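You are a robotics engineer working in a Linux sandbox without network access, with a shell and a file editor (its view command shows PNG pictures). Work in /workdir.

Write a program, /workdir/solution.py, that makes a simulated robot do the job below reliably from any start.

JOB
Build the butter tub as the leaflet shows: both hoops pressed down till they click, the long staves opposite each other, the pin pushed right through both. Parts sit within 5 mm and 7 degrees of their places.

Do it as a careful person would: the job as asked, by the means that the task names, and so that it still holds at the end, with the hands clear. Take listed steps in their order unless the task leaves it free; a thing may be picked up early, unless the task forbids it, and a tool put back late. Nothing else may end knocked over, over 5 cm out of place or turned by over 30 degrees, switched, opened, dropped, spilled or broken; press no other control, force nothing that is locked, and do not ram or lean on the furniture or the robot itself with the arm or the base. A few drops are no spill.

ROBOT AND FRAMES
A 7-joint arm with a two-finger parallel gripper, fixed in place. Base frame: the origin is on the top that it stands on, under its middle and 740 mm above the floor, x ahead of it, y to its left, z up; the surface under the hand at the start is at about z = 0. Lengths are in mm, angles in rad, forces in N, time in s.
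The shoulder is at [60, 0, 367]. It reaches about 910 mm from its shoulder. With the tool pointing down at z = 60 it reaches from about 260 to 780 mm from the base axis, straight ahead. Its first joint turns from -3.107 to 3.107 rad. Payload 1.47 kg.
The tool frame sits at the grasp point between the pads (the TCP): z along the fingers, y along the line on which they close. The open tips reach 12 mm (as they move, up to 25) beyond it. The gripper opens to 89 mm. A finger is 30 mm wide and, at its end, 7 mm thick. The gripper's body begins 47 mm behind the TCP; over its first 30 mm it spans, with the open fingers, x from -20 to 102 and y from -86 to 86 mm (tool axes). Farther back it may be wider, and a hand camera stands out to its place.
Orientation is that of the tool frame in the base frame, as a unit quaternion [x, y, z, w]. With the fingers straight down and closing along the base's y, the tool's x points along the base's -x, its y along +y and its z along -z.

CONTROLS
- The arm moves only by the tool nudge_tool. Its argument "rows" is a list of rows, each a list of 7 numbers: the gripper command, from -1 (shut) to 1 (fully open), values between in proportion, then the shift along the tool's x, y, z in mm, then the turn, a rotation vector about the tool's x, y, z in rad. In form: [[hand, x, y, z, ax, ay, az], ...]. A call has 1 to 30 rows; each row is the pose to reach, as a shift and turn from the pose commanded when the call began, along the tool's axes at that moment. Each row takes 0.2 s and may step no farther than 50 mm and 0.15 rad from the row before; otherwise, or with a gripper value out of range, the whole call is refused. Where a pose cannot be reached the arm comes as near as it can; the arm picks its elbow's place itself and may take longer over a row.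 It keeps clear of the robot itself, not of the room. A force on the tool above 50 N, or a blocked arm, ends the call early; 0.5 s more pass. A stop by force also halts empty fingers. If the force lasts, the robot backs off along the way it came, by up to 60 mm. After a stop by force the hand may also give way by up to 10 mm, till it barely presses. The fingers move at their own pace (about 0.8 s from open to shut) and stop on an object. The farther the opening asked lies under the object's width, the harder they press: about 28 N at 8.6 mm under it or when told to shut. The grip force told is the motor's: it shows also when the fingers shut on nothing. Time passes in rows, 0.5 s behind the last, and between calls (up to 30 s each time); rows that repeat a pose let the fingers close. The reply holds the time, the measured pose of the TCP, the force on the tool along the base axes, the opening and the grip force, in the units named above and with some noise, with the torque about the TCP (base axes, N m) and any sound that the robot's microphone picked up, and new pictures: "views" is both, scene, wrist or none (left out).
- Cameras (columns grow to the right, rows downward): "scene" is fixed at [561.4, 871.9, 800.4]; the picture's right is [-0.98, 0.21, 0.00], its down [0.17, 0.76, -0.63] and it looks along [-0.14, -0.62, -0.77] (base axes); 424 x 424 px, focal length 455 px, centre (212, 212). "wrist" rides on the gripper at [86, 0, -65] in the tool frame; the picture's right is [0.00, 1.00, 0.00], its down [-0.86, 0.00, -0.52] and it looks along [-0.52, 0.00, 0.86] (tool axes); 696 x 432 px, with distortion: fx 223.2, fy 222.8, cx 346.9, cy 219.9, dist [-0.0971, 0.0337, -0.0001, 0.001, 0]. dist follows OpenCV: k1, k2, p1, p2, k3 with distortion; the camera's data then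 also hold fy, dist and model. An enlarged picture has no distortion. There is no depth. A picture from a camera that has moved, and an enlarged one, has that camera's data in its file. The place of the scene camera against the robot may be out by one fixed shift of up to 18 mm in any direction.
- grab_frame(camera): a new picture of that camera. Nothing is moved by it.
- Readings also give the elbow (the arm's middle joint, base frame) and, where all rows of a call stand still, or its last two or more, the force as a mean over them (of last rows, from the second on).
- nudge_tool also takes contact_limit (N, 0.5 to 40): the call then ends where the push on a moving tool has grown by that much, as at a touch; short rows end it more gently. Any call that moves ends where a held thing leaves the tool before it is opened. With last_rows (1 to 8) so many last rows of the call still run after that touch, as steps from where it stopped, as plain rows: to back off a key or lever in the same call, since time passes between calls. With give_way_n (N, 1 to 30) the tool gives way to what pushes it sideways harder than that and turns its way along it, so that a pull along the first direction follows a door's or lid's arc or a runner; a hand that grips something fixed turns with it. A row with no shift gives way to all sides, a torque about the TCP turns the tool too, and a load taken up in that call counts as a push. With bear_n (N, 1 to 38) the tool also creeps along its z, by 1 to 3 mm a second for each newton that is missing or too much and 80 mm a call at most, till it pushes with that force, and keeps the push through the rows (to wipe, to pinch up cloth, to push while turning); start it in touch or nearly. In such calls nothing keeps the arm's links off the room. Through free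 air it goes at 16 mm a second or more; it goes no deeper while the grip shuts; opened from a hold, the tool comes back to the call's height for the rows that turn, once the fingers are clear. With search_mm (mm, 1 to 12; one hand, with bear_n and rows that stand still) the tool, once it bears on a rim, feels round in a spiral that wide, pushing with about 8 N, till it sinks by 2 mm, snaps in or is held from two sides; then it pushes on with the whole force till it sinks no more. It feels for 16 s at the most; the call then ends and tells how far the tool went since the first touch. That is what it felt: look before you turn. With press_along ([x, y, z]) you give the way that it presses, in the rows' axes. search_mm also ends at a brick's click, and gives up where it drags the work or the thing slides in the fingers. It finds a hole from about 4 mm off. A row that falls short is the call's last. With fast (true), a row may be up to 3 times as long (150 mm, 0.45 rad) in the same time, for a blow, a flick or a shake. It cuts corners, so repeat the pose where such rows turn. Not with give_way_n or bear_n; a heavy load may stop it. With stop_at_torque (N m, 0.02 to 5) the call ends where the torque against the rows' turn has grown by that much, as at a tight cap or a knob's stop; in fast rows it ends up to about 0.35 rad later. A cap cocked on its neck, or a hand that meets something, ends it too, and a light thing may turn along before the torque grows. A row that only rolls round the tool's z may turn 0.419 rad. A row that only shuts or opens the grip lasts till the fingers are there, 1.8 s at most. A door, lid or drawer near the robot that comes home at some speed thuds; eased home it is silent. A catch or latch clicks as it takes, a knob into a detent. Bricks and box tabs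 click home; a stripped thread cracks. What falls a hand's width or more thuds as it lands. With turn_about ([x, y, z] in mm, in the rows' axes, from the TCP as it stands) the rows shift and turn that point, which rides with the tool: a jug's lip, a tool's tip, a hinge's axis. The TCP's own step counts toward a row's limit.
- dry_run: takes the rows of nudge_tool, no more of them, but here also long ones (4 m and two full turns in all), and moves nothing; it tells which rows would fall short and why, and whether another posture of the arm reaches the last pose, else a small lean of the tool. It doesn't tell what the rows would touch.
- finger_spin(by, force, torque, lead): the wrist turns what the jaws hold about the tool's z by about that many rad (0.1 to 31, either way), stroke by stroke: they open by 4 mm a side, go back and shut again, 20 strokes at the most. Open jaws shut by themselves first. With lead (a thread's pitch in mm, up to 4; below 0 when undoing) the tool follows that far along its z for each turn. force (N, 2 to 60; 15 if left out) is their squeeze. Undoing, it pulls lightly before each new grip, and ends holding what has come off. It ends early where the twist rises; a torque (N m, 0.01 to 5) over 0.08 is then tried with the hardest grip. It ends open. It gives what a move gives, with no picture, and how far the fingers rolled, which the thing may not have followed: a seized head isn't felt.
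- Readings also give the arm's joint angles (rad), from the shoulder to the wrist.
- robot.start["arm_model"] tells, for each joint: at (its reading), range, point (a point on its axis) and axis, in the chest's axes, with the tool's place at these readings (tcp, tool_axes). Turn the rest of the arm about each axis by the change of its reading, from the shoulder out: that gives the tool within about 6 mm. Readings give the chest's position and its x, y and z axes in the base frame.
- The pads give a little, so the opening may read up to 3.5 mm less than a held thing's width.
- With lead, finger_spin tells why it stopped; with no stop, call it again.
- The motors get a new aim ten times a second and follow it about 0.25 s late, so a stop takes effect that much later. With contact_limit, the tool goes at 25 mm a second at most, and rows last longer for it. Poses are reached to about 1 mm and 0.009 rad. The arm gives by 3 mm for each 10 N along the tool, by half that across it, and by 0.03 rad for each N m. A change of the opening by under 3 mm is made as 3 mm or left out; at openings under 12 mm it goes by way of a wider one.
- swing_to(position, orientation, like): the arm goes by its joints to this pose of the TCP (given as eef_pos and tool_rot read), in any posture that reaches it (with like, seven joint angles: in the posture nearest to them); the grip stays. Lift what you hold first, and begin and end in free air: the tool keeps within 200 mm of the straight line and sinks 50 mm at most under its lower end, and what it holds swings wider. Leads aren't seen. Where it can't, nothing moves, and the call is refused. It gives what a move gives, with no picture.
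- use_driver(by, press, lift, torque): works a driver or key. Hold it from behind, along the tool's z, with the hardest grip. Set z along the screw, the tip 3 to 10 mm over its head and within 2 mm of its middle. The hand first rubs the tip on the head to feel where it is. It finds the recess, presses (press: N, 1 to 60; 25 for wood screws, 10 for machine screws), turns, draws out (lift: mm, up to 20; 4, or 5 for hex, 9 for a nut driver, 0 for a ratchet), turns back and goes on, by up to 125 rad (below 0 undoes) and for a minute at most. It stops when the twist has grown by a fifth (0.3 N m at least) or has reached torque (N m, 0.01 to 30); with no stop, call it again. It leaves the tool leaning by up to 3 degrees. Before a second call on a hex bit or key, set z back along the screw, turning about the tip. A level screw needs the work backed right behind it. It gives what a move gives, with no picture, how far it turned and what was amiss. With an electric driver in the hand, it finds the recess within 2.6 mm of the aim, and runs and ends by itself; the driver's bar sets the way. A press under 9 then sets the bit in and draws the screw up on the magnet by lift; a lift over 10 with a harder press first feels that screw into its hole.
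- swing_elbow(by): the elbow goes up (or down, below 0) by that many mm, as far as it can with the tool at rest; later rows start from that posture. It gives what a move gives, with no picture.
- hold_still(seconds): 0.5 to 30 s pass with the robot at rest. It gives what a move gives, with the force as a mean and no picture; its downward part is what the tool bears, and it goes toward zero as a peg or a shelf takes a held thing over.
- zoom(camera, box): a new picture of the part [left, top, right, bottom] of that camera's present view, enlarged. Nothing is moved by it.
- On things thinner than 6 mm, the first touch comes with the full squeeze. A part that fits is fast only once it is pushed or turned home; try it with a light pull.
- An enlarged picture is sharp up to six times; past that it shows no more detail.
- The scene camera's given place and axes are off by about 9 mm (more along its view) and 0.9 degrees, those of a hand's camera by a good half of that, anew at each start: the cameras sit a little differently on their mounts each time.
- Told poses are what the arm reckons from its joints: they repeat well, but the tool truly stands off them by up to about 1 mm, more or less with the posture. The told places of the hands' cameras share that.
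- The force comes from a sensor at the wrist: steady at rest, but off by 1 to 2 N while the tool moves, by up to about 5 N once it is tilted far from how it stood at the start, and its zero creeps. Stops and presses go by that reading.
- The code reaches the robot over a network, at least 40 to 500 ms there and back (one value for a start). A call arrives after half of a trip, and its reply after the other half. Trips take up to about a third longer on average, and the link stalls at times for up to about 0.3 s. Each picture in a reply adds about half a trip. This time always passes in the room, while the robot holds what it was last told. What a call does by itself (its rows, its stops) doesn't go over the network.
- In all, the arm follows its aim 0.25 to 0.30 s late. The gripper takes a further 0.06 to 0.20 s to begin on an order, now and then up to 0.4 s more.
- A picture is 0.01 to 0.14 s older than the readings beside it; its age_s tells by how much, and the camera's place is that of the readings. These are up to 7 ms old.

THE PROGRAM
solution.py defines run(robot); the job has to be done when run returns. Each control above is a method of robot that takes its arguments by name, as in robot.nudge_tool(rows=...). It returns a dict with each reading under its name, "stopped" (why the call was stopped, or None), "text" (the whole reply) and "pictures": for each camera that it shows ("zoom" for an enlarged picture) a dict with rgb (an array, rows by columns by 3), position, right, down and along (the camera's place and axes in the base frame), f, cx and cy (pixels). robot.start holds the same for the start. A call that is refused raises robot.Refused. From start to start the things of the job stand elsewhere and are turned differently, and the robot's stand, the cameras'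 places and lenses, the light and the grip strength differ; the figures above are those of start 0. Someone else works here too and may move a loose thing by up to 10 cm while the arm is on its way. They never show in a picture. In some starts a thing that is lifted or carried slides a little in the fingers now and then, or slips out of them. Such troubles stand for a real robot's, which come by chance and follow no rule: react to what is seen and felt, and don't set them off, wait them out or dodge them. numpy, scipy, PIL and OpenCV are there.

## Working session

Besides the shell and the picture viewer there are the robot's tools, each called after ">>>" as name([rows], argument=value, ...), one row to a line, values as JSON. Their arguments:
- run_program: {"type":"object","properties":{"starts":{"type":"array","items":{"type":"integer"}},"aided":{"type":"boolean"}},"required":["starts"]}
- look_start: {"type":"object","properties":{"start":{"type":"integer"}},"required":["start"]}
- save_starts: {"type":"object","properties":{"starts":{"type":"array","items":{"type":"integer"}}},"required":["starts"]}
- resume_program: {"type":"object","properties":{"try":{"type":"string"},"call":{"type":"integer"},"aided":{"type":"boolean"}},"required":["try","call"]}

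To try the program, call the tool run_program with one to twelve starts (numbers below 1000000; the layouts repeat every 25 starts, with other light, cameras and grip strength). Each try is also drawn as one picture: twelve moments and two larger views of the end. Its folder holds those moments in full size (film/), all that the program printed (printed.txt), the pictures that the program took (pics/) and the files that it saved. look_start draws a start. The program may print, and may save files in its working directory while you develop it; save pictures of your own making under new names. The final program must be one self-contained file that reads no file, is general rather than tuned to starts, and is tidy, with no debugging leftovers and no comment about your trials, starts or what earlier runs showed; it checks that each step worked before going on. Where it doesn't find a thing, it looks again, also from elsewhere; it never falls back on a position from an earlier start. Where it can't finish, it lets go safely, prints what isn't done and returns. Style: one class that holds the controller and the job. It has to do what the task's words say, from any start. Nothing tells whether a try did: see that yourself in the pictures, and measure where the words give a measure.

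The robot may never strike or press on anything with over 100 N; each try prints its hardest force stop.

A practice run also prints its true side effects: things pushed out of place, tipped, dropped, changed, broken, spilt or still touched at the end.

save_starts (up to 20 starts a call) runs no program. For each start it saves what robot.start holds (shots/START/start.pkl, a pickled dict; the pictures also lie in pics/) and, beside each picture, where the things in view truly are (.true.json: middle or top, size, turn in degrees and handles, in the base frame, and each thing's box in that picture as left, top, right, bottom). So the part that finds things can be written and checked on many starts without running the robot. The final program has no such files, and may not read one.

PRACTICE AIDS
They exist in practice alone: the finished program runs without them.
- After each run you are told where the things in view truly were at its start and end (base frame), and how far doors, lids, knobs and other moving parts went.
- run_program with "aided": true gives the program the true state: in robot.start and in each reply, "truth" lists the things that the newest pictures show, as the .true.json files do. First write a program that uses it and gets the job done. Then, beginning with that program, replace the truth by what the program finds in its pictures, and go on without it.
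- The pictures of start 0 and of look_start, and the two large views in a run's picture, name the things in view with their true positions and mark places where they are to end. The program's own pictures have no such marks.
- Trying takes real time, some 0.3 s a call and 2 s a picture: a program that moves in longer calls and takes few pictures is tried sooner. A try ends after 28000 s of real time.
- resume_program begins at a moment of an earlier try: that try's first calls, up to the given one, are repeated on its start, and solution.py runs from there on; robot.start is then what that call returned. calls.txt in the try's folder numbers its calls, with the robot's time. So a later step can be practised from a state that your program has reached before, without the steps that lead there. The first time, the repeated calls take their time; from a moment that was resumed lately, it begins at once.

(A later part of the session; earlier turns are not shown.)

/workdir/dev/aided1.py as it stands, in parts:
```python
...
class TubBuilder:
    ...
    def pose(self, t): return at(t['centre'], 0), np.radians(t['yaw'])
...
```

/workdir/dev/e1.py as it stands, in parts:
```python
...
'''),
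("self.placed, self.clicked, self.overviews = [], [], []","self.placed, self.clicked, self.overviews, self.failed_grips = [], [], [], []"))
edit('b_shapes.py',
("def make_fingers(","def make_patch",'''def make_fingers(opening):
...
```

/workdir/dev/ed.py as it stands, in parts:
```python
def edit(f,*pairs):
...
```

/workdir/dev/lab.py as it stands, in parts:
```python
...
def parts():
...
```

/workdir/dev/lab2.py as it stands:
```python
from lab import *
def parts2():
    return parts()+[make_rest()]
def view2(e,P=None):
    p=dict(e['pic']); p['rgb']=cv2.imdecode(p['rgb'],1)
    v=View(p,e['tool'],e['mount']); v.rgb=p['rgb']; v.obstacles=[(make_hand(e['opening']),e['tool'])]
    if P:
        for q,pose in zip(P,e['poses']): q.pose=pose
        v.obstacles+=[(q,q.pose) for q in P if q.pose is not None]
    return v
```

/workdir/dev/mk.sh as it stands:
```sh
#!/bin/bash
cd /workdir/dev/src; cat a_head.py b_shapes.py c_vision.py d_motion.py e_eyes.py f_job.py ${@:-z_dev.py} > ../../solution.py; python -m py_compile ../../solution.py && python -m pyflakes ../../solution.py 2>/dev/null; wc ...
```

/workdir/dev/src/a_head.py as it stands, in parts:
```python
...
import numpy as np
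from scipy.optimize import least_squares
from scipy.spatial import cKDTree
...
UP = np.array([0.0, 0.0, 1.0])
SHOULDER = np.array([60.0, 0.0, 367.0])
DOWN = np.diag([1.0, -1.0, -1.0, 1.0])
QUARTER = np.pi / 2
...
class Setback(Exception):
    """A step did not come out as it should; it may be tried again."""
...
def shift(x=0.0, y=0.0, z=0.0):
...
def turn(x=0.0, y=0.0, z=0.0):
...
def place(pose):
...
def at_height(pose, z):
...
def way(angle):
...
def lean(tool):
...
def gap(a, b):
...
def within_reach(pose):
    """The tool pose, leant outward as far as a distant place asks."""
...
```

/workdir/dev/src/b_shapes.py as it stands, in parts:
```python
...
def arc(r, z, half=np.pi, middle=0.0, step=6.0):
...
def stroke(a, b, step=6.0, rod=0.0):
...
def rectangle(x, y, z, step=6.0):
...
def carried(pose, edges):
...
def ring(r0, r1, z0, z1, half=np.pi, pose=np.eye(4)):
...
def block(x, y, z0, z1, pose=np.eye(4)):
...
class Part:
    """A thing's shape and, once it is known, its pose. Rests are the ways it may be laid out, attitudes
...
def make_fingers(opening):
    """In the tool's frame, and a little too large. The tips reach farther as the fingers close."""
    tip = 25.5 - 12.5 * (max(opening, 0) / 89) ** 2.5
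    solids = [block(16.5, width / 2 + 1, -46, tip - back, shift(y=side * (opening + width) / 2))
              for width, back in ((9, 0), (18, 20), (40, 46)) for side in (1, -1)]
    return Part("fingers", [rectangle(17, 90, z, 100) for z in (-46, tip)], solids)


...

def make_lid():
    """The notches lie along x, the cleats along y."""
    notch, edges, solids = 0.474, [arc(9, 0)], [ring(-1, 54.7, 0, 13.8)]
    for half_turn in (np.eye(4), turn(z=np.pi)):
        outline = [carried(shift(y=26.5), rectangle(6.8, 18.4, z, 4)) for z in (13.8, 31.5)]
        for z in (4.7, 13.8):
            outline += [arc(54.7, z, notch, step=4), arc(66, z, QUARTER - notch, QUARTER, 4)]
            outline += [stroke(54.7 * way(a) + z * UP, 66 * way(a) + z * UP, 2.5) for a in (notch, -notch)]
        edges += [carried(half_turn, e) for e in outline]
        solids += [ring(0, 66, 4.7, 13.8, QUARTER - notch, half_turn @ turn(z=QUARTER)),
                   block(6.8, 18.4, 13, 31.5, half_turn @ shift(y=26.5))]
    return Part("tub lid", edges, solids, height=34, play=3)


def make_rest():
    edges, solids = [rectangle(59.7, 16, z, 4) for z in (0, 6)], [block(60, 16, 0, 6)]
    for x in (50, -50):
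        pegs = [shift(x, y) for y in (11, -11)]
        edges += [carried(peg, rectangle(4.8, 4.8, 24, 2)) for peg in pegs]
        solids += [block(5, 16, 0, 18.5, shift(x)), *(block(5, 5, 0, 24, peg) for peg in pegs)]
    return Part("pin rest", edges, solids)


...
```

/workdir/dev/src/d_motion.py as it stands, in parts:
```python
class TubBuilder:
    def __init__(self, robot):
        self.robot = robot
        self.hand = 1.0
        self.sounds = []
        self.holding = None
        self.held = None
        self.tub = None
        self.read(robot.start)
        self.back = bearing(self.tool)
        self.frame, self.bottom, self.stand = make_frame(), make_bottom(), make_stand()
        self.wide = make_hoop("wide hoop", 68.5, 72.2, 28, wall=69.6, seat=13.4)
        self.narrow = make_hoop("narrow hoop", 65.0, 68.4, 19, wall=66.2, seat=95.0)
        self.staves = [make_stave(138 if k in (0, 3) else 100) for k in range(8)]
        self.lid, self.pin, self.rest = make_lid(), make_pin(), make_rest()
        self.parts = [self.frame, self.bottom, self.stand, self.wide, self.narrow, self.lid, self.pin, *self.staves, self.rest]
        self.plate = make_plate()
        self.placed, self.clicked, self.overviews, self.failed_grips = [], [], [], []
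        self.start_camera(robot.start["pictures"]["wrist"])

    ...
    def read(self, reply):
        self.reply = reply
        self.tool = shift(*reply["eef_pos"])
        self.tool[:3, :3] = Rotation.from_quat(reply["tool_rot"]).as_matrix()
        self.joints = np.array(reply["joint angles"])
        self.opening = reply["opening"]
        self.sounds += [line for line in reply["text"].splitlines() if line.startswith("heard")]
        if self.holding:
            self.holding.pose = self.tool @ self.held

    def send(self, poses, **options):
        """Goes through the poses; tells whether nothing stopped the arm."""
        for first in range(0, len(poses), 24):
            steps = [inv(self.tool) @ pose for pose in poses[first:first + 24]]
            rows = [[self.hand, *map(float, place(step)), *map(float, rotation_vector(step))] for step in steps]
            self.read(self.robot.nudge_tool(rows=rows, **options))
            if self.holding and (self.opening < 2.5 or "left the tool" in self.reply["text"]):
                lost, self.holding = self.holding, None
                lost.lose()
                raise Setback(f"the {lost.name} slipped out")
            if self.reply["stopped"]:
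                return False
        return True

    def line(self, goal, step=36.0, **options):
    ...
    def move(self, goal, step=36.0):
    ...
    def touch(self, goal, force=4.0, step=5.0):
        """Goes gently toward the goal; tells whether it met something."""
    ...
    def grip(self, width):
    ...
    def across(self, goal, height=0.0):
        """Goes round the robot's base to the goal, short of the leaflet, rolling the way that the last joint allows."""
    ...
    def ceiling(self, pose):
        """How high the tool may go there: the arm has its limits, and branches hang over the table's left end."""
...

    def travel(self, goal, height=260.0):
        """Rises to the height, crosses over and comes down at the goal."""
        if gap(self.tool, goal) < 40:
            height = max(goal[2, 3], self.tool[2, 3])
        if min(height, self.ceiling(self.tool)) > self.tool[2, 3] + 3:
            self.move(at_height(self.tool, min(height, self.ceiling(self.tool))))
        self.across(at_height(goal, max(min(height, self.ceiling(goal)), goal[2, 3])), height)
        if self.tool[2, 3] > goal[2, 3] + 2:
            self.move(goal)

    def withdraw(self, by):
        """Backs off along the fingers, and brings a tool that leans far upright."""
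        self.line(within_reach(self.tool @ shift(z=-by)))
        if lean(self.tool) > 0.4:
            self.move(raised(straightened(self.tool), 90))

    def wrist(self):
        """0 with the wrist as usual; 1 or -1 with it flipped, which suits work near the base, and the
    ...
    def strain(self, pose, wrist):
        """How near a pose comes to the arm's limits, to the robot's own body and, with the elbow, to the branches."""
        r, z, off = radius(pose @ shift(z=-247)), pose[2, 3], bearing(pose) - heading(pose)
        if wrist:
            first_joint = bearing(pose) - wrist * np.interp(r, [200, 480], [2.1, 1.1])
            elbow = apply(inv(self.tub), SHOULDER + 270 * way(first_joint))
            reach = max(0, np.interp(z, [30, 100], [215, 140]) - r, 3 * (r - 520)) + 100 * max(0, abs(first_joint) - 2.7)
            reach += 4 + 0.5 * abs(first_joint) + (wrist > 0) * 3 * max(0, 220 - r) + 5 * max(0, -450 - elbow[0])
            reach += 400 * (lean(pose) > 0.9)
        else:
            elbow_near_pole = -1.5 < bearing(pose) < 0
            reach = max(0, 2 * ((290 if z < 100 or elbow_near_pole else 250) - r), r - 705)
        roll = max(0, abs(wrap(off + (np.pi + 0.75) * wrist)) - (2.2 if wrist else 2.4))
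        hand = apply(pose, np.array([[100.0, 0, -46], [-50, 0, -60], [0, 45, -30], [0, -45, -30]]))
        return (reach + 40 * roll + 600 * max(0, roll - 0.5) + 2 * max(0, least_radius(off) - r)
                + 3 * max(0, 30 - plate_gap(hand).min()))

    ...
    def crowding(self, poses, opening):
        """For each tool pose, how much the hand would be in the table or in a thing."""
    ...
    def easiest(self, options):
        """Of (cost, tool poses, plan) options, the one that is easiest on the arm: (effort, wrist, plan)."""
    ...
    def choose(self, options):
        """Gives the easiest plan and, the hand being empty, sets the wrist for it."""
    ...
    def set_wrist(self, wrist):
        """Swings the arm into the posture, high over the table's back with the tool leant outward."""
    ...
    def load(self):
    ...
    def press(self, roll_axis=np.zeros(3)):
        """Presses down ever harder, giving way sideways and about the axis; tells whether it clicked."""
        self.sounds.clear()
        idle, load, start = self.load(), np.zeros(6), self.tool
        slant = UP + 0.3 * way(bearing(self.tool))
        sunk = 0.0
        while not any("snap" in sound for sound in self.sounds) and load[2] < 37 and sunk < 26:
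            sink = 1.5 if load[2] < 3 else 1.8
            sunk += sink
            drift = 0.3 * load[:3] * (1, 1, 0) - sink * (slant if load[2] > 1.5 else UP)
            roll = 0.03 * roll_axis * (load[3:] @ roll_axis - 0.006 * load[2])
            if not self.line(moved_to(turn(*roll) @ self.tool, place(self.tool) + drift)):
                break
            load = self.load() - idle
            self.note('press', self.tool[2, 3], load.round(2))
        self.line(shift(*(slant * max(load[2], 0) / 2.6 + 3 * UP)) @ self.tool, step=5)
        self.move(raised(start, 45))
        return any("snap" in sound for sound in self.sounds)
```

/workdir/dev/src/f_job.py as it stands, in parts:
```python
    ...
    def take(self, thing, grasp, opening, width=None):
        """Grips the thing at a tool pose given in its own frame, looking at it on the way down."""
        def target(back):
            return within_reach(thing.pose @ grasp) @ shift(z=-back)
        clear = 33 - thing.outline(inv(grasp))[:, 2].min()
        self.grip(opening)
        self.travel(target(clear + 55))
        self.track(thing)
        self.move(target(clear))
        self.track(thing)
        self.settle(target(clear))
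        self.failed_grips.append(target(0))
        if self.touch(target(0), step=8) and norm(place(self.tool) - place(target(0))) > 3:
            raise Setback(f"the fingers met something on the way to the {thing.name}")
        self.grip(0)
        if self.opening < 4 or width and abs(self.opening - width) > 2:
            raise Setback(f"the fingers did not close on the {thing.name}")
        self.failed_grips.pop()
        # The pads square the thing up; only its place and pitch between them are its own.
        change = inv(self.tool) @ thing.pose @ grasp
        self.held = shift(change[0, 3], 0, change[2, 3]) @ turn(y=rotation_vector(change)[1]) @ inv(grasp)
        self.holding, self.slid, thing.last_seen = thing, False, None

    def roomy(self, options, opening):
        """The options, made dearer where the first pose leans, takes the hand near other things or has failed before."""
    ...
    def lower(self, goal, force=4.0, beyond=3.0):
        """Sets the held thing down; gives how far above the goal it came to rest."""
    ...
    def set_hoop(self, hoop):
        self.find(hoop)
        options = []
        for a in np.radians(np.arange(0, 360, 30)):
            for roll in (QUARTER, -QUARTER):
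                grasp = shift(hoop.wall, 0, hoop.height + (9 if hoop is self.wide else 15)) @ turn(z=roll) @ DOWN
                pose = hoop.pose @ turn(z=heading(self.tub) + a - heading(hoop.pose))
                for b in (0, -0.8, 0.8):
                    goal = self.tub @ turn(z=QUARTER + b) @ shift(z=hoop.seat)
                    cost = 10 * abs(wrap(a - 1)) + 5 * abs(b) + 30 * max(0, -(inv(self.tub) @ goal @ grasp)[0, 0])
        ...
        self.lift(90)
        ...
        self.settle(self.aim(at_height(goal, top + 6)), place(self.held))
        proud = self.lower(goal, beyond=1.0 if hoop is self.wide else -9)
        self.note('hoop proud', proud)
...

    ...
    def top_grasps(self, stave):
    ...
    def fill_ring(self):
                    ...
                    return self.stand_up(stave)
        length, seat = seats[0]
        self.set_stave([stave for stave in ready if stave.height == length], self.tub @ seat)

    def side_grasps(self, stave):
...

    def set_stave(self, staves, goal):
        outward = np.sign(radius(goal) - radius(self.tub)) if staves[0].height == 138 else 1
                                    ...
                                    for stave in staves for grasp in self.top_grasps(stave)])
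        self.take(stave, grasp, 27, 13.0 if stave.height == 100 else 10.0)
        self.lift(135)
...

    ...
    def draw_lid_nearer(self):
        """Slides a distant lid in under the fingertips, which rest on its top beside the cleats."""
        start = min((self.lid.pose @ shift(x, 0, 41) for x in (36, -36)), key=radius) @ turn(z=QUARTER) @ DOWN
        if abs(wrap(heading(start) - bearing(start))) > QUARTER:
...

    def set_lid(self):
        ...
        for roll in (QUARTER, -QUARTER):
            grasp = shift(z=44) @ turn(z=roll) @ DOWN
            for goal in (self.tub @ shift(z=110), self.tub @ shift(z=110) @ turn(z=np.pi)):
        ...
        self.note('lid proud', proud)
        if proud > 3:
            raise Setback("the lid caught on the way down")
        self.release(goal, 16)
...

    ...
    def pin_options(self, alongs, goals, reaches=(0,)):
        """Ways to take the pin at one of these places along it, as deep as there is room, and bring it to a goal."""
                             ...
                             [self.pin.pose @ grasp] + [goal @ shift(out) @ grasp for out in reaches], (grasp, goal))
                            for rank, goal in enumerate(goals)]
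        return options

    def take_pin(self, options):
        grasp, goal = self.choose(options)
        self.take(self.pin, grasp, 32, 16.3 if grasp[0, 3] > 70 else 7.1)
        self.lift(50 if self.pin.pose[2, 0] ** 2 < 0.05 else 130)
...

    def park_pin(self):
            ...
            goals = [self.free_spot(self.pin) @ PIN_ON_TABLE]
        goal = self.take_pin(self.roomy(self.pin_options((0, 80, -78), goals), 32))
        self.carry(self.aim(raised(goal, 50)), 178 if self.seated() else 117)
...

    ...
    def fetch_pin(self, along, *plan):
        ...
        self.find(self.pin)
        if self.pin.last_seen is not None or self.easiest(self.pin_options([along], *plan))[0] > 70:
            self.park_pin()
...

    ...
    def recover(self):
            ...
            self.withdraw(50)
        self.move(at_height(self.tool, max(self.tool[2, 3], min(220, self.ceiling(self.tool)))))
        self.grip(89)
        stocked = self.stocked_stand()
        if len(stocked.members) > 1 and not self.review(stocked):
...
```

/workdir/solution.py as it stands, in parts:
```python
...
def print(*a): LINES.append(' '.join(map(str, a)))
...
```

View /tmp/a.png

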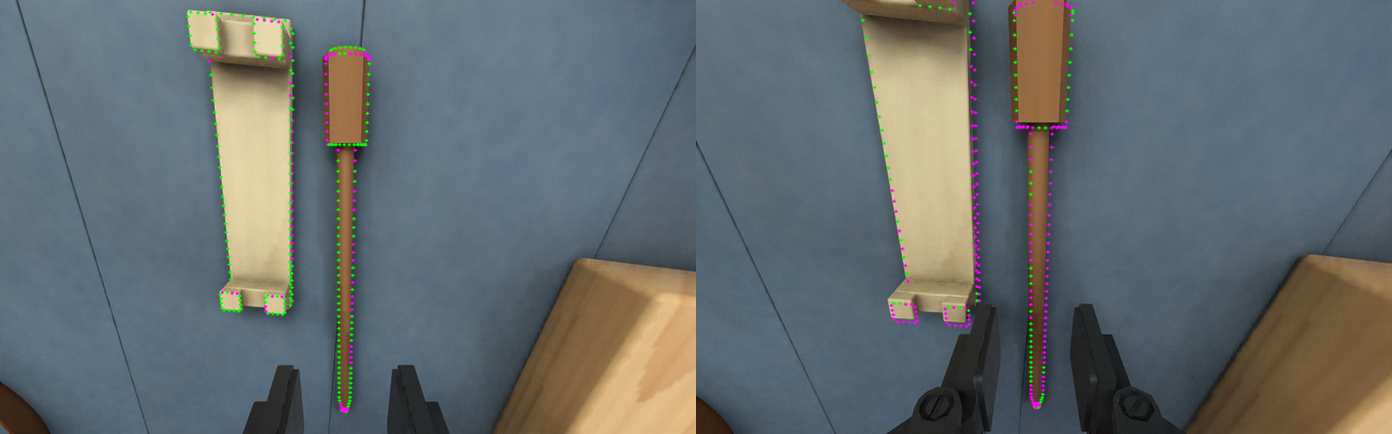

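```bash
cd /workdir/dev; export OMP_NUM_THREADS=1 OPENBLAS_NUM_THREADS=1; cat > e3.py <<'E'
from ed import edit
edit('a_head.py',("from scipy.optimize import least_squares","from scipy.optimize import least_squares, linear_sum_assignment"))
edit('b_shapes.py',
("((9, 0), (18, 20), (40, 46))","((9, 0), (14, 8), (19, 20), (40, 46))"),
("def make_lid","def make_rest",'''def make_lid():
    """The notches lie along x, the cleats along y."""
    notch, edges, solids = 0.474, [arc(9, 0)], [ring(-1, 54.7, 0, 14.9)]
    for half_turn in (np.eye(4), turn(z=np.pi)):
        outline = [carried(shift(y=26.5), rectangle(6.8, 18.4, z, 4)) for z in (14.9, 32.6)]
        for z in (5.8, 14.9):
            outline += [arc(54.7, z, notch, step=4), arc(66, z, QUARTER - notch, QUARTER, 4)]
            outline += [stroke(54.7 * way(a) + z * UP, 66 * way(a) + z * UP, 2.5) for a in (notch, -notch)]
        edges += [carried(half_turn, e) for e in outline]
        solids += [ring(0, 66, 5.8, 14.9, QUARTER - notch, half_turn @ turn(z=QUARTER)),
                   block(6.8, 18.4, 14, 32.6, half_turn @ shift(y=26.5))]
    return Part("tub lid", edges, solids, height=34, play=3)


'''))
edit('d_motion.py',
("self.placed, self.clicked, self.overviews, self.failed_grips = [], [], [], []","self.placed, self.clicked, self.overviews = [], [], []\n        self.failed_grips, self.failed_reaches = [], []"),
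('''            if self.reply["stopped"]:
                return False
''','''            if "out of reach" in self.reply["text"] and norm(place(self.tool) - place(poses[first:first + 24][-1])) > 5:
                self.failed_reaches.append((self.wrist(), poses[-1]))
            if self.reply["stopped"]:
                return False
'''),
("    def travel(","    def withdraw",'''    def before_leaflet(self, pose):
        """The pose drawn straight to the front, as far as the robot's body allows, out of the leaflet's way."""
        if self.tub is None or pose[2, 3] > 300:
            return pose
        ahead, aside = (inv(shift(*SHOULDER) @ turn(z=self.back)) @ pose)[:2, 3]
        excess = min((inv(self.tub) @ pose)[1, 3] - 50, ahead - np.sqrt(max(0, 290 ** 2 - aside ** 2)))
        return shift(*-way(self.back) * max(0, excess)) @ pose

    def travel(self, goal, height=260.0):
        """Rises to the height, crosses over in front of the leaflet and comes down at the goal."""
        far = gap(self.tool, goal) > 40
        height = height if far else max(goal[2, 3], self.tool[2, 3])
        if min(height, self.ceiling(self.tool)) > self.tool[2, 3] + 3:
            self.move(at_height(self.tool, min(height, self.ceiling(self.tool))))
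        above = at_height(goal, max(min(height, self.ceiling(goal)), goal[2, 3]))
        for end in (self.tool, above):
            if far and gap(self.before_leaflet(end), end) > 15:
                self.across(self.before_leaflet(end), height)
        self.across(above, height)
        if self.tool[2, 3] > goal[2, 3] + 2:
            self.move(goal)

'''),
("            reach += 400 * (lean(pose) > 0.9)\n","            reach += 400 * (lean(pose) > 0.9) + 600 * max(0, first_joint - 2.9)\n"),
('''        return (reach + 40 * roll''','''        reach += 30 * sum(tried == wrist and gap(pose, old) < 50 for tried, old in self.failed_reaches)
        return (reach + 40 * roll'''),
('''        self.sounds.clear()
        idle''','''        idle'''),
('''not any("snap" in sound for sound in self.sounds) and''','''not self.heard_click and'''),
('''        return any("snap" in sound for sound in self.sounds)''','''        return self.heard_click'''),
("        self.sounds = []\n","        self.heard_click = False\n"),
('''        self.sounds += [line for line in reply["text"].splitlines() if line.startswith("heard")]''',
 '''        self.heard_click |= any(line.startswith("heard") and "snap" in line for line in reply["text"].splitlines())'''))
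edit('f_job.py',
('''        if self.touch(target(0), step=8) and norm(place(self.tool) - place(target(0))) > 3:
            raise Setback(f"the fingers met something on the way to the {thing.name}")''',
'''        self.touch(target(0), step=8)
        if norm(place(self.tool) - place(target(0))) > 3:
            raise Setback(f"the fingers did not get down to the {thing.name}")'''),
('''        proud = self.lower(goal, beyond=1.0 if hoop''','''        self.heard_click = False
        proud = self.lower(goal, beyond=1.0 if hoop'''),
('''        length, seat = seats[0]
        self.set_stave([stave for stave in ready if stave.height == length], self.tub @ seat)
''','''        # The staves are shared out so that each can go from its slot to its seat in one posture of the arm.
        staves = [stave for stave in ready if stave.height == seats[0][0]]
        goals = [self.tub @ seat for length, seat in seats if length == seats[0][0]][:len(staves)]
        efforts = [[self.easiest(self.stave_options(stave, goal))[0] for stave in staves] for goal in goals]
        self.set_stave(staves[linear_sum_assignment(efforts)[1][0]], goals[0])
'''),
("    def set_stave(","        self.take(stave, grasp, 27",'''    def stave_options(self, stave, goal):
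        return [(0, [stave.pose @ grasp, goal @ grasp], grasp) for grasp in self.top_grasps(stave)]

    def set_stave(self, stave, goal):
        grasp = self.choose(self.stave_options(stave, goal))
'''),
("grasp = shift(z=44) @ turn(z=roll) @ DOWN","grasp = shift(z=42) @ turn(z=roll) @ DOWN"),
("self.lid.pose @ shift(x, 0, 41)","self.lid.pose @ shift(x, 0, 42)"),
("        if proud > 3:\n            raise Setback(\"the lid","        if proud > 3.5:\n            raise Setback(\"the lid"),
('''                            for rank, goal in enumerate(goals)]
        return options''','''                            for rank, goal in enumerate(goals)]
        return self.roomy(options, 26)'''),
("self.take(self.pin, grasp, 32, 16.3 if grasp[0, 3] > 70 else 7.1)","self.take(self.pin, grasp, *((32, 16.3) if grasp[0, 3] > 70 else (22, 7.1)))"),
("self.take_pin(self.roomy(self.pin_options((0, 80, -78), goals), 32))","self.take_pin(self.pin_options((0, 80, -78), goals))"),
('''        self.move(at_height(self.tool, max(self.tool[2, 3], min(220, self.ceiling(self.tool)))))
        self.grip(89)
''','''        self.line(within_reach(at_height(self.tool, max(self.tool[2, 3], min(220, self.ceiling(self.tool))))))
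        self.grip(89)
        if self.wrist():
            self.set_wrist(0)
'''))
E
python e3.py; ./mk.sh; cat > t27.py <<'E'
# crowding for the nominal grasps
from lab2 import *
import sys
exec(open('/workdir/solution.py').read().split('import pickle')[0])
for r in ('058_start408','058_start419','058_start417','058_start415'):
  d=load(r); L=d['log']
  class R: start=d['start']
  b=TubBuilder(R); out=[]
  for e in L:
    if e['kind']=='track' and e['name']!='pin rest' and e['tool'][2,3]<175:
        for q,p in zip(b.parts,e['poses']): q.pose=p
        b.tub=e['tub']; th=b.parts[e['index']]
        if th is b.pin: c=[int(o[0]) for o in b.pin_options([-15,0,82],[b.tub@shift(z=121)])]
        elif th in b.staves: c=b.crowding([th.pose@g for g in b.top_grasps(th)],27).astype(int).tolist()
        elif th is b.lid: c=b.crowding([th.pose@shift(z=42)@turn(z=QUARTER)@DOWN],36).astype(int).tolist()
        else: c=b.crowding([th.pose@turn(z=a)@shift(th.wall,0,th.height+(9 if th is b.wide else 15))@turn(z=QUARTER)@DOWN for a in range(6)],36).astype(int).tolist()
        out.append((th.name.split()[-1],c))
  print(r,out)
E
python t27.py
```

```text
1609 ../../solution.py
058_start408 [('hoop', [0, 0, 66, 1212, 0, 0]), ('hoop', [0, 0, 30, 1230, 0, 0]), ('pin', [27, 30, 30, 33, 29]), ('pin', [27, 30, 30, 33, 29]), ('pin', [0, 3, 4, 7, 29]), ('pin', [0, 3, 4, 7, 29]), ('stave', [0, 0]), ('stave', [0, 0]), ('stave', [0, 0]), ('stave', [0, 0]), ('stave', [0, 0]), ('stave', [0, 0]), ('hoop', [0, 0, 0, 0, 0, 0]), ('hoop', [0, 0, 0, 0, 0, 0]), ('pin', [28, 31, 30, 33, 29]), ('pin', [27, 30, 30, 33, 29]), ('pin', [0, 3, 4, 7, 341]), ('lid', [0]), ('lid', [0]), ('pin', [27, 30, 31, 34, 29]), ('pin', [27, 30, 30, 33, 29]), ('pin', [27, 30, 30, 33, 29]), ('pin', [27, 30, 30, 33, 29])]
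058_start419 [('hoop', [0, 0, 0, 0, 0, 0]), ('hoop', [0, 0, 0, 0, 0, 0]), ('pin', [300, 303, 304, 307, 409]), ('pin', [300, 303, 304, 307, 451]), ('pin', [300, 303, 304, 307, 397]), ('pin', [300, 303, 304, 307, 409]), ('pin', [300, 303, 304, 307, 403]), ('pin', [300, 303, 304, 307, 469]), ('pin', [300, 303, 304, 307, 403]), ('pin', [300, 303, 304, 307, 391]), ('pin', [0, 3, 4, 7, 29]), ('pin', [0, 3, 4, 7, 29]), ('stave', [0, 0]), ('stave', [0, 0]), ('stave', [0, 0]), ('stave', [0, 0]), ('stave', [0, 0]), ('stave', [0, 0]), ('hoop', [0, 0, 0, 0, 0, 0]), ('hoop', [0, 0, 0, 0, 0, 0]), ('pin', [16, 19, 13, 16, 29]), ('pin', [17, 20, 14, 17, 29]), ('pin', [100, 103, 4, 7, 29]), ('lid', [0]), ('lid', [0]), ('lid', [0]), ('lid', [0]), ('lid', [0]), ('lid', [0]), ('lid', [0]), ('lid', [0]), ('pin', [19, 22, 17, 20, 29]), ('pin', [18, 21, 15, 18, 29])]
058_start417 [('hoop', [0, 0, 0, 252, 108, 0]), ('hoop', [0, 0, 0, 240, 132, 0]), ('pin', [3, 3, 15, 7, 46]), ('pin', [3, 3, 15, 7, 46]), ('pin', [0, 3, 4, 7, 29]), ('pin', [0, 3, 4, 7, 29]), ('stave', [0, 0]), ('stave', [0, 0]), ('stave', [0, 0]), ('stave', [0, 0]), ('stave', [0, 0]), ('stave', [0, 0]), ('hoop', [0, 0, 0, 0, 0, 0]), ('hoop', [0, 0, 12, 0, 0, 0]), ('hoop', [0, 0, 222, 2406, 0, 0]), ('hoop', [0, 0, 294, 2448, 0, 0]), ('pin', [15, 18, 12, 15, 29]), ('pin', [15, 18, 12, 15, 29]), ('pin', [0, 3, 4, 7, 329]), ('lid', [0]), ('lid', [312]), ('lid', [300]), ('pin', [16, 19, 13, 16, 29]), ('pin', [15, 18, 12, 15, 29])]
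058_start415 [('hoop', [0, 0, 18, 1200, 2424, 0]), ('hoop', [0, 0, 30, 1302, 2670, 0]), ('hoop', [0, 0, 66, 1752, 2868, 0]), ('hoop', [0, 0, 84, 1938, 3114, 0]), ('pin', [4, 7, 4, 7, 29]), ('pin', [4, 7, 4, 7, 29]), ('pin', [0, 3, 4, 7, 29]), ('pin', [0, 3, 4, 7, 29]), ('stave', [0, 0]), ('stave', [0, 0]), ('stave', [0, 0]), ('stave', [0, 0]), ('stave', [0, 0]), ('stave', [0, 0]), ('hoop', [0, 0, 0, 0, 0, 0]), ('hoop', [0, 0, 0, 0, 0, 0]), ('hoop', [0, 0, 0, 0, 0, 0]), ('hoop', [0, 0, 0, 0, 0, 0]), ('pin', [4, 7, 4, 7, 29]), ('pin', [4, 7, 4, 7, 29]), ('pin', [0, 3, 4, 7, 129]), ('lid', [0]), ('lid', [0]), ('lid', [0]), ('pin', [4, 7, 4, 7, 29]), ('pin', [4, 7, 4, 7, 29])]
```

```bash
cd /workdir; for d in runs/052_start* runs/058_start*; do [ -f $d/log.txt ] && echo -n "${d:14} " && grep -v "wrist" $d/log.txt | grep -B1 "track locking pin" | grep choose | awk '{printf "%d/%s ", $4,$5}' && echo; done; sed -i 's/\*plan))\[0\] > 70/*plan))[0] > 90/' dev/src/f_job.py; dev/mk.sh
```

```text
100 12/-1 12/-1 0/0 0/0 0/0 162/1 
102 0/0 0/0 0/0 0/0 47/-1 
105 
106 12/0 0/0 0/0 0/0 0/0 120/1 
107 23/-1 11/-1 
108 
110 26/1 14/1 
111 0/0 0/0 0/0 0/0 12/0 
112 23/-1 11/-1 31/-1 20/-1 11/-1 0/0 150/0 
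113 31/-1 26/-1 
114 12/-1 12/-1 23/1 11/1 0/0 121/-1 
115 9/1 9/1 
408 22/1 10/1 22/1 34/1 24/0 86/1 
415 9/1 9/1 0/0 0/0 56/1 
417 0/0 0/0 0/0 12/0 60/-1 
418 22/1 10/1 22/1 34/1 2/0 91/1 
419 40/0 40/0 40/0 40/0 7/0 23/-1 136/0 12/0 
420 9/-1 9/-1 0/0 12/0 47/-1 30/-1 
421 22/1 22/1 22/1 22/1 22/1 22/1 
422 8/-1 
423 22/1 10/1 
1609 ../../solution.py
```

>>> run_program(starts=[424,423,422,421,419], aided=true)

```text
start 424: the program ran to its end; ended at 1652 s after 964 calls; force stops 0; side effects: none; picture: runs/059_start424/film.png
truly, at the start (base frame, mm): long stave middle [273.0, 99.0, 77.0], turned -53.0 degrees; short stave middle [201.0, 44.0, 58.0], turned -53.0 degrees; short stave middle [244.0, -11.0, 58.0], turned -53.0 degrees; short stave middle [286.0, -67.0, 58.0], turned -53.0 degrees; long stave middle [400.0, -69.0, 77.0], turned -53.0 degrees; short stave middle [328.0, -123.0, 58.0], turned -53.0 degrees; short stave middle [315.0, 43.0, 58.0], turned -53.0 degrees; short stave middle [358.0, -13.0, 58.0], turned -53.0 degrees; tub lid middle [157.0, 241.0, 17.0], turned 92.0 degrees; locking pin middle [828.0, -210.0, 7.0], turned -40.0 degrees; wide hoop middle [576.0, -339.0, 14.0], turned -48.0 degrees; narrow hoop middle [705.0, -473.0, 10.0], turned -70.0 degrees; tub bottom middle [523.0, -141.0, 15.0], turned -45.0 degrees; stave stand middle [300.0, -12.0, 11.0], turned -53.0 degrees; pin rest middle [764.0, -212.0, 12.0], turned -45.0 degrees; tub leaflet middle [626.0, 124.0, 133.0], turned -50.0 degrees
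truly, at the end (base frame, mm): long stave middle [481.0, -100.0, 85.0], turned -135.0 degrees; short stave middle [201.0, 44.0, 58.0], turned -53.0 degrees; short stave middle [523.0, -82.0, 66.0], turned -179.0 degrees; short stave middle [481.0, -183.0, 66.0], turned -45.0 degrees; long stave middle [566.0, -184.0, 85.0], turned 45.0 degrees; short stave middle [566.0, -99.0, 66.0], turned 135.0 degrees; short stave middle [523.0, -200.0, 66.0], turned -1.0 degrees; short stave middle [583.0, -142.0, 66.0], turned 90.0 degrees; tub lid middle [157.0, 241.0, 17.0], turned 92.0 degrees; locking pin middle [767.0, -215.0, 22.0], turned -44.0 degrees; wide hoop middle [524.0, -142.0, 26.0], turned -17.0 degrees; narrow hoop middle [705.0, -473.0, 10.0], turned -70.0 degrees; stave stand middle [300.0, -12.0, 11.0], turned -53.0 degrees; tub bottom middle [524.0, -142.0, 15.0], turned -45.0 degrees; tub leaflet middle [626.0, 124.0, 133.0], turned -50.0 degrees
['FAILED too many tries went wrong']

start 423: the program ran to its end; ended at 1753 s after 1046 calls; force stops 0; side effects: none; picture: runs/059_start423/film.png
truly, at the start (base frame, mm): long stave middle [219.0, 327.0, 77.0], turned -67.0 degrees; short stave middle [136.0, 292.0, 58.0], turned -67.0 degrees; short stave middle [164.0, 227.0, 58.0], turned -67.0 degrees; short stave middle [191.0, 163.0, 58.0], turned -67.0 degrees; long stave middle [301.0, 133.0, 77.0], turned -67.0 degrees; short stave middle [218.0, 98.0, 58.0], turned -67.0 degrees; short stave middle [247.0, 262.0, 58.0], turned -67.0 degrees; short stave middle [274.0, 198.0, 58.0], turned -67.0 degrees; tub lid middle [226.0, 509.0, 17.0], turned -24.0 degrees; locking pin middle [335.0, -331.0, 22.0], turned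 -69.0 degrees; wide hoop middle [171.0, -273.0, 14.0], turned -99.0 degrees; narrow hoop middle [190.0, -480.0, 10.0], turned -92.0 degrees; tub leaflet middle [557.0, 16.0, 133.0], turned -83.0 degrees; tub bottom middle [270.0, -70.0, 15.0], turned -90.0 degrees; pin rest middle [334.0, -328.0, 12.0], turned -69.0 degrees
truly, at the end (base frame, mm): long stave middle [272.0, -130.0, 85.0], turned 0.0 degrees; short stave middle [164.0, 227.0, 58.0], turned -67.0 degrees; long stave middle [269.0, -10.0, 85.0], turned -180.0 degrees; short stave middle [313.0, -112.0, 66.0], turned 45.0 degrees; short stave middle [210.0, -71.0, 66.0], turned -90.0 degrees; tub lid middle [226.0, 509.0, 17.0], turned -24.0 degrees; wide hoop middle [271.0, -70.0, 26.0], turned -69.0 degrees; narrow hoop middle [190.0, -480.0, 10.0], turned -92.0 degrees; stave stand middle [218.0, 212.0, 11.0], turned -67.0 degrees; tub bottom middle [271.0, -70.0, 15.0], turned -90.0 degrees; tub leaflet middle [557.0, 16.0, 133.0], turned -83.0 degrees
['FAILED too many tries went wrong']

start 422: the program ran to its end; ended at 1234 s after 712 calls; force stops 0; side effects: none; picture: runs/059_start422/film.png
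truly, at the start (base frame, mm): long stave middle [535.0, 299.0, 77.0], turned -112.0 degrees; short stave middle [452.0, 333.0, 58.0], turned -112.0 degrees; short stave middle [425.0, 269.0, 58.0], turned -112.0 degrees; short stave middle [399.0, 204.0, 58.0], turned -112.0 degrees; long stave middle [455.0, 105.0, 77.0], turned -112.0 degrees; short stave middle [372.0, 139.0, 58.0], turned -112.0 degrees; short stave middle [508.0, 235.0, 58.0], turned -112.0 degrees; short stave middle [482.0, 170.0, 58.0], turned -112.0 degrees; tub lid middle [677.0, 338.0, 17.0], turned -131.0 degrees; locking pin middle [294.0, -405.0, 7.0], turned 59.0 degrees; wide hoop middle [215.0, -136.0, 14.0], turned -136.0 degrees; narrow hoop middle [123.0, -372.0, 10.0], turned -141.0 degrees; stave stand middle [453.0, 219.0, 11.0], turned -112.0 degrees; tub bottom middle [354.0, -28.0, 15.0], turned -135.0 degrees
truly, at the end (base frame, mm): long stave middle [395.0, 14.0, 85.0], turned 135.0 degrees; short stave middle [295.0, -29.0, 66.0], turned -90.0 degrees; short stave middle [354.0, 31.0, 66.0], turned -179.0 degrees; short stave middle [312.0, 13.0, 66.0], turned -134.0 degrees; long stave middle [313.0, -70.0, 85.0], turned -45.0 degrees; short stave middle [354.0, -87.0, 66.0], turned 0.0 degrees; short stave middle [396.0, -71.0, 66.0], turned 45.0 degrees; tub lid middle [355.0, -29.0, 127.0], turned 45.0 degrees; locking pin middle [354.0, -29.0, 131.0], turned -134.0 degrees; wide hoop middle [354.0, -29.0, 26.0], turned -107.0 degrees; narrow hoop middle [354.0, -29.0, 104.0], turned -111.0 degrees; tub bottom middle [354.0, -29.0, 15.0], turned -135.0 degrees; pin rest middle [283.0, -269.0, 12.0], turned -135.0 degrees; tub leaflet middle [566.0, -128.0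, 133.0], turned -134.0 degrees; stave stand middle [453.0, 219.0, 11.0], turned -112.0 degrees
['DONE 1233.0']

start 421: the program ran to its end; ended at 1140 s after 780 calls; force stops 0; side effects: none; picture: runs/059_start421/film.png
truly, at the start (base frame, mm): long stave middle [623.0, 20.0, 77.0], turned -162.0 degrees; short stave middle [595.0, 105.0, 58.0], turned -162.0 degrees; short stave middle [529.0, 84.0, 58.0], turned -162.0 degrees; short stave middle [462.0, 62.0, 58.0], turned -162.0 degrees; long stave middle [423.0, -45.0, 77.0], turned -162.0 degrees; short stave middle [396.0, 41.0, 58.0], turned -162.0 degrees; short stave middle [556.0, -2.0, 58.0], turned -162.0 degrees; short stave middle [490.0, -23.0, 58.0], turned -162.0 degrees; tub lid middle [576.0, 345.0, 17.0], turned -106.0 degrees; locking pin middle [242.0, -356.0, 22.0], turned -115.0 degrees; wide hoop middle [136.0, -209.0, 14.0], turned -150.0 degrees; narrow hoop middle [-64.0, -294.0, 10.0], turned -118.0 degrees; stave stand middle [509.0, 30.0, 11.0], turned -162.0 degrees; tub leaflet middle [551.0, -268.0, 133.0], turned -135.0 degrees; tub bottom middle [283.0, -99.0, 15.0], turned -135.0 degrees; juniper billet middle [877.0, 43.0, 20.0], turned -132.0 degrees
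truly, at the end (base frame, mm): long stave middle [326.0, -57.0, 85.0], turned 135.0 degrees; short stave middle [341.0, -99.0, 66.0], turned 90.0 degrees; short stave middle [283.0, -157.0, 66.0], turned 0.0 degrees; short stave middle [325.0, -141.0, 66.0], turned 44.0 degrees; long stave middle [241.0, -141.0, 85.0], turned -45.0 degrees; short stave middle [240.0, -57.0, 66.0], turned -135.0 degrees; short stave middle [224.0, -99.0, 66.0], turned -90.0 degrees; short stave middle [284.0, -40.0, 66.0], turned -179.0 degrees; tub lid middle [284.0, -99.0, 127.0], turned -135.0 degrees; locking pin middle [284.0, -98.0, 131.0], turned -135.0 degrees; wide hoop middle [283.0, -99.0, 26.0], turned -40.0 degrees; narrow hoop middle [283.0, -99.0, 104.0], turned -87.0 degrees; tub bottom middle [283.0, -99.0, 15.0], turned -135.0 degrees; pin rest middle [244.0, -354.0, 12.0], turned -114.0 degrees; tub leaflet middle [551.0, -268.0, 133.0], turned -135.0 degrees; stave stand middle [509.0, 30.0, 11.0], turned -162.0 degrees
['DONE 1139.6']

start 419: the program ran to its end; ended at 1279 s after 797 calls; force stops 0; side effects: none; picture: runs/059_start419/film.png
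truly, at the start (base frame, mm): long stave middle [327.0, 225.0, 77.0], turned -80.0 degrees; short stave middle [238.0, 209.0, 58.0], turned -80.0 degrees; short stave middle [251.0, 140.0, 58.0], turned -80.0 degrees; short stave middle [263.0, 71.0, 58.0], turned -80.0 degrees; long stave middle [364.0, 19.0, 77.0], turned -80.0 degrees; short stave middle [275.0, 3.0, 58.0], turned -80.0 degrees; short stave middle [339.0, 156.0, 58.0], turned -80.0 degrees; short stave middle [352.0, 87.0, 58.0], turned -80.0 degrees; tub lid middle [97.0, 299.0, 17.0], turned -106.0 degrees; locking pin middle [435.0, -432.0, 7.0], turned 94.0 degrees; wide hoop middle [245.0, -350.0, 14.0], turned -82.0 degrees; narrow hoop middle [159.0, -567.0, 10.0], turned -107.0 degrees; pin rest middle [390.0, -390.0, 12.0], turned -90.0 degrees; tub bottom middle [270.0, -170.0, 15.0], turned -90.0 degrees; tub leaflet middle [574.0, -45.0, 133.0], turned -93.0 degrees; juniper billet middle [590.0, -550.0, 28.0], turned -92.0 degrees
truly, at the end (base frame, mm): long stave middle [271.0, -111.0, 85.0], turned -180.0 degrees; short stave middle [211.0, -171.0, 66.0], turned -89.0 degrees; short stave middle [229.0, -212.0, 66.0], turned -45.0 degrees; long stave middle [270.0, -229.0, 85.0], turned 0.0 degrees; short stave middle [312.0, -212.0, 66.0], turned 45.0 degrees; short stave middle [329.0, -171.0, 66.0], turned 90.0 degrees; tub lid middle [271.0, -171.0, 127.0], turned 90.0 degrees; locking pin middle [271.0, -169.0, 131.0], turned -90.0 degrees; wide hoop middle [270.0, -170.0, 26.0], turned -51.0 degrees; narrow hoop middle [270.0, -170.0, 104.0], turned -75.0 degrees; tub bottom middle [270.0, -170.0, 15.0], turned -90.0 degrees; pin rest middle [391.0, -390.0, 12.0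], turned -89.0 degrees; tub leaflet middle [574.0, -45.0, 133.0], turned -93.0 degrees; stave stand middle [301.0, 114.0, 11.0], turned -80.0 degrees
['DONE 1278.8']
```

```bash
cd /workdir; for s in 423 424; do echo == $s; grep -E "choose|wrist|!!|^the|RECOVER|proud|EVENT" runs/059_start$s/log.txt | sed -n '/hoop proud/,$p' | sed 's/out of reach, : //; s/the arm would meet the robot.s body; short by/BODY/' | cut -c1-150 | awk 'NR<=75'; done
```

```text
== 423
  [38 t185] hoop proud -0.34
  [39 t188] choose 2.28 0
  wrist 0 [-0.  -0.3  0.   2.3  0.   1.1  1.6]
  [40 t204] choose 22.27 1
  wrist 1 [-1.   0.5  1.4  1.8  2.6 -1.3 -1. ]
   !! heard: snap [270.5 -70.2  71. ] [-1.1  0.4  1.   2.8  1.9 -0.4 -1. ] 0.0
  [46 t262] choose 10.25 1
  [52 t290] choose 34.01 -1
RECOVER at [-69.9 290.1 420.9]
   !! row 5 (row 5: joint 6 at its end (1 is at the shoulder); short by 14.0 mm and 0.105 rad) [527.7  -0.1 520.6] [-0.2  0.5  0.5  0.8  2.9 -1.6 -1.4
   !! row 1 (row 1: joint 6 at its end (1 is at the shoulder); short by 7.0 mm and 0.052 rad) [527.8  -0.5 520.2] [-0.2  0.5  0.5  0.8  2.9 -1.6 -1.4]
the arm did not get where it should
RECOVER at [-69.3 257.9 520.2]
   !! row 1 (row 1: joint 5, 6 at its end (1 is at the shoulder); short by 22.0 mm and 0.0 rad) [527.2  -0.5 523.6] [-0.1  0.5  0.2  0.8  3.  -1.7 -1.
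  wrist 0 [-0.  -0.3  0.   2.3  0.   1.1  1.6]
  [52 t314] choose 0.94 0
  [55 t323] choose 22.01 -1
  wrist -1 [ 1.   0.5 -1.4  1.8 -2.6 -1.3 -2.1]
  [61 t388] stave proud -0.46 [0.4, 0.6, 0.7]
  [62 t391] choose 15.66 -1
  [68 t431] stave proud -0.44 [0.6, 0.4, 1.3]
  [69 t434] choose 33.43 1
  wrist 0 [-0.  -0.3  0.   2.3  0.   1.1  1.6]
  wrist 1 [-1.   0.5  1.4  1.8  2.6 -1.3 -1. ]
   !! row 4 (row 4: BODY 10.0 mm and 0.0 rad) [162.8 226.2 120.2] [ 0.2  0.4  1.2  2.6  2.5 -0.5 -0.1] 27.2
the fingers did not get down to the short stave
RECOVER at [-296.5 -106.9  120.2]
  wrist 0 [-0.  -0.3  0.   2.3  0.   1.1  1.6]
  [71 t488] choose 0.96 0
  [74 t497] choose 17.29 0
  [77 t513] choose 23.64 0
   !! row 4 (row 4: BODY 7.0 mm and 0.0 rad) [163.  227.3 115.9] [ 0.5 -0.2  0.8  3.   0.5  0.4  2. ] 26.4
the fingers did not get down to the short stave
RECOVER at [-297.6 -106.7  115.9]
  [79 t531] choose 0.59 0
  [82 t540] choose 17.3 0
  [85 t556] choose 51.42 1
  wrist 1 [-1.   0.5  1.4  1.8  2.6 -1.3 -1. ]
   !! row 4 (row 4: BODY 10.0 mm and 0.0 rad) [162.1 226.2 119.5] [ 0.2  0.4  1.1  2.6  2.5 -0.5 -0.1] 27.2
the fingers did not get down to the short stave
RECOVER at [-296.5 -107.6  119.5]
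  wrist 0 [-0.  -0.3  0.   2.3  0.   1.1  1.6]
  [87 t597] choose 0.99 0
  [90 t606] choose 17.31 0
  [93 t623] choose 52.77 0
   !! row 4 (row 4: BODY 10.0 mm and 0.0 rad) [162.2 225.9 120.1] [ 0.6 -0.3  0.7  3.   0.5  0.4  1.9] 26.8
the fingers did not get down to the short stave
RECOVER at [-296.2 -107.5  120.1]
  [95 t644] choose 0.57 0
  [98 t653] choose 17.3 0
  [101 t670] choose 81.42 1
  wrist 1 [-1.   0.5  1.4  1.8  2.6 -1.3 -1. ]
   !! row 3 (row 3: BODY 4.0 mm and 0.0 rad) [162.2 227.  120.8] [ 0.2  0.3  1.1  2.6  2.5 -0.5 -0. ] 27.2
the fingers did not get down to the short stave
RECOVER at [-297.3 -107.5  120.8]
  wrist 0 [-0.  -0.3  0.   2.3  0.   1.1  1.6]
  [103 t709] choose 1.02 0
  [106 t718] choose 17.3 0
  [109 t734] choose 21.18 0
  [115 t780] stave proud -0.65 [1.0, 0.4, 0.4]
  [116 t783] choose 92.83 0
   !! row 3 (row 3: BODY 4.0 mm and 0.0 rad) [161.4 226.7 121.3] [ 0.6 -0.3  0.8  3.   0.5  0.4  2. ] 27.6
the fingers did not get down to the short stave
RECOVER at [-297.  -108.3  121.3]
  [118 t801] choose 0.65 0
  [121 t809] choose 17.3 0
  [124 t826] choose 119.02 0
   !! row 4 (row 4: BODY 10.0 mm and 0.0 rad) [161.9 227.4 119.5] [ 0.6 -0.3  0.7  3.   0.5  0.4  2. ] 27.2
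the fingers did not get down to the short stave
RECOVER at [-297.7 -107.8  119.5]
  [126 t847] choose 0.76 0
  [129 t856] choose 17.3 0
  [132 t872] choose 130.92 1
  wrist 1 [-1.   0.5  1.4  1.8  2.6 -1.3 -1. ]
   !! row 4 (row 4: BODY 10.0 mm and 0.0 rad) [162.3 226.2 119.5] [ 0.2  0.3  1.1  2.6  2.5 -0.5 -0. ] 26.8
== 424
  [40 t221] hoop proud -0.43
  [41 t224] choose 24.72 0
  [42 t232] choose 23.81 0
  [43 t233] choose 199.79 0
   !! row 5 (row 5: the arm is stretched; short by 14.0 mm and 0.122 rad) [ 870.  -253.2   57. ] [-0.3  1.8 -0.1  0.4 -0.  -0.1  0.4] 32.0
   !! row 1 (row 1: the arm is stretched; short by 7.0 mm and 0.052 rad) [ 870.1 -251.9   56.9] [-0.3  1.8 -0.1  0.4 -0.  -0.1  0.4] 32.0
the arm did not get where it should
RECOVER at [322.9 166.2  56.9]
  [44 t257] choose 5.96 0
  [47 t274] choose 1.72 0
  [48 t286] choose 23.71 0
  [49 t292] choose 23.87 0
  [50 t294] choose 259.67 0
   !! row 4 (row 4: the arm is stretched; short by 4.0 mm and 0.035 rad) [ 869.2 -254.5   56.9] [-0.2  1.8 -0.2  0.3  0.6 -0.   0. ] 32.4
   !! row 1 (row 1: the arm is stretched; short by 6.0 mm and 0.07 rad) [ 870.1 -252.9   57.3] [-0.2  1.8 -0.1  0.4  0.4 -0.1  0.1] 32.4
the arm did not get where it should
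RECOVER at [323.7 165.4  57.3]
  [51 t319] choose 5.96 0
  [54 t334] choose 1.78 0
  [55 t345] choose 23.64 0
  [56 t351] choose 23.74 0
  [57 t353] choose 319.54 0
   !! row 4 (row 4: the arm is stretched; short by 5.0 mm and 0.052 rad) [ 869.9 -253.2   59.6] [-0.2  1.8 -0.3  0.3  0.7 -0.  -0. ] 32.4
   !! row 1 (row 1: the arm is stretched; short by 4.0 mm and 0.035 rad) [ 870.2 -253.    57.1] [-0.2  1.8 -0.1  0.4  0.4 -0.1  0.1] 32.4
the arm did not get where it should
RECOVER at [323.8 165.4  57.1]
  [58 t378] choose 5.96 0
  [61 t393] choose 1.69 0
  [62 t405] choose 23.67 0
  [63 t411] choose 23.81 0
  [64 t412] choose 370.59 0
  [71 t450] choose 36.68 0
  wrist 0 [ 0.1 -0.3  0.   2.3  0.   1.1  1.6]
   !! heard: snap [ 523.7 -141.8   71.8] [-0.3  0.5 -0.   2.2  0.   0.4 -0. ] 0.0
  [77 t525] choose 33.19 0
EVENT slide locking pin [0.9 0.1 1.6] -5.0
   !! row 5 (row 5: the arm is stretched; short by 4.0 mm and 0.017 rad) [ 767.7 -214.8   36.4] [-0.3  1.5 -0.1  0.6  0.1  1.   0.5] 7.2
  [83 t556] choose 0 0
  [89 t600] stave proud -0.9 [-0.6, 0.4, 0.3]
  [90 t603] choose 21.52 1
  wrist 1 [-0.9  0.5  1.4  1.8  2.6 -1.3 -1. ]
EVENT slide long stave [ 0.5 -0.1  5.1] -0.0
  [96 t656] stave proud -0.34 [-0.2, 0.2, 0.4]
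  [97 t659] choose 9.75 1
EVENT slide short stave [-2.5  0.8  8.1] 6.0
  [103 t705] stave proud -0.63 [-0.6, 0.3, 1.0]
  [104 t708] choose 215.58 0
  wrist 0 [ 0.1 -0.3  0.   2.3  0.   1.1  1.6]
   !! row 1 (row 1: joint 2, 4 at its end (1 is at the shoulder); short by 18.0 mm and 0.0 rad) [202.3  43.6 185.2] [ 1.1 -2.  -1.2  3.2 -1.2  2.   2.
   !! row 2 (row 2: joint 2, 4 at its end (1 is at the shoulder); short by 9.0 mm and 0.0 rad) [204.1  44.4 179.3] [ 1.1 -2.  -1.2  3.2 -1.2  2.   2.1
the arm did not get where it should
RECOVER at [-357.7  -94.7  179.3]
  [105 t734] choose 5.88 0
  wrist 0 [ 0.1 -0.3  0.   2.3  0.   1.1  1.6]
  [108 t751] choose 0.72 0
  [111 t769] choose 0 0
  [117 t816] stave proud -2.15 [0.8, 0.5, 0.2]
  [118 t819] choose 239.41 1
  wrist 1 [-0.9  0.5  1.4  1.8  2.6 -1.3 -1. ]
   !! row 7 (row 7: BODY 19.0 mm and 0.07 rad) [215.3  44.4 271.1] [-1.9  0.6  2.6  2.7  2.8 -1.  -1.2] 27.6
   !! stopped in row 3: the arm was blocked (arm near the robot's body) [200.   42.4 126.7] [-1.9  0.2  2.3  2.9  2.8 -0.4 -1.5] 27.6
the fingers did not get down to the short stave
RECOVER at [-359.2  -99.   126.7]
   !! row 2 (row 2: BODY 8.0 mm and 0.0 rad) [199.9  42.  261.8] [-2.5  0.6  2.9  2.7  3.  -1.  -1.7] 88.4
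  wrist 0 [ 0.1 -0.3  0.   2.3  0.   1.1  1.6]
  [120 t870] choose 5.94 0
  [123 t879] choose 0.71 0
  [126 t894] choose 21.79 1
  wrist 1 [-0.9  0.5  1.4  1.8  2.6 -1.3 -1. ]
   !! heard: thud [356.3 -69.6 278.3] [-1.6  0.3  1.6  2.2  2.7 -1.  -1. ] 0.0
   !! stopped in row 9: the held thing left the tool [356.3 -69.6 278.3] [-1.6  0.3  1.6  2.2  2.7 -1.  -1. ] 0.0
the short stave slipped out
RECOVER at [-169.5  -67.8  278.3]
  wrist 0 [ 0.1 -0.3  0.   2.3  0.   1.1  1.6]
  [129 t944] choose 6.03 0
```

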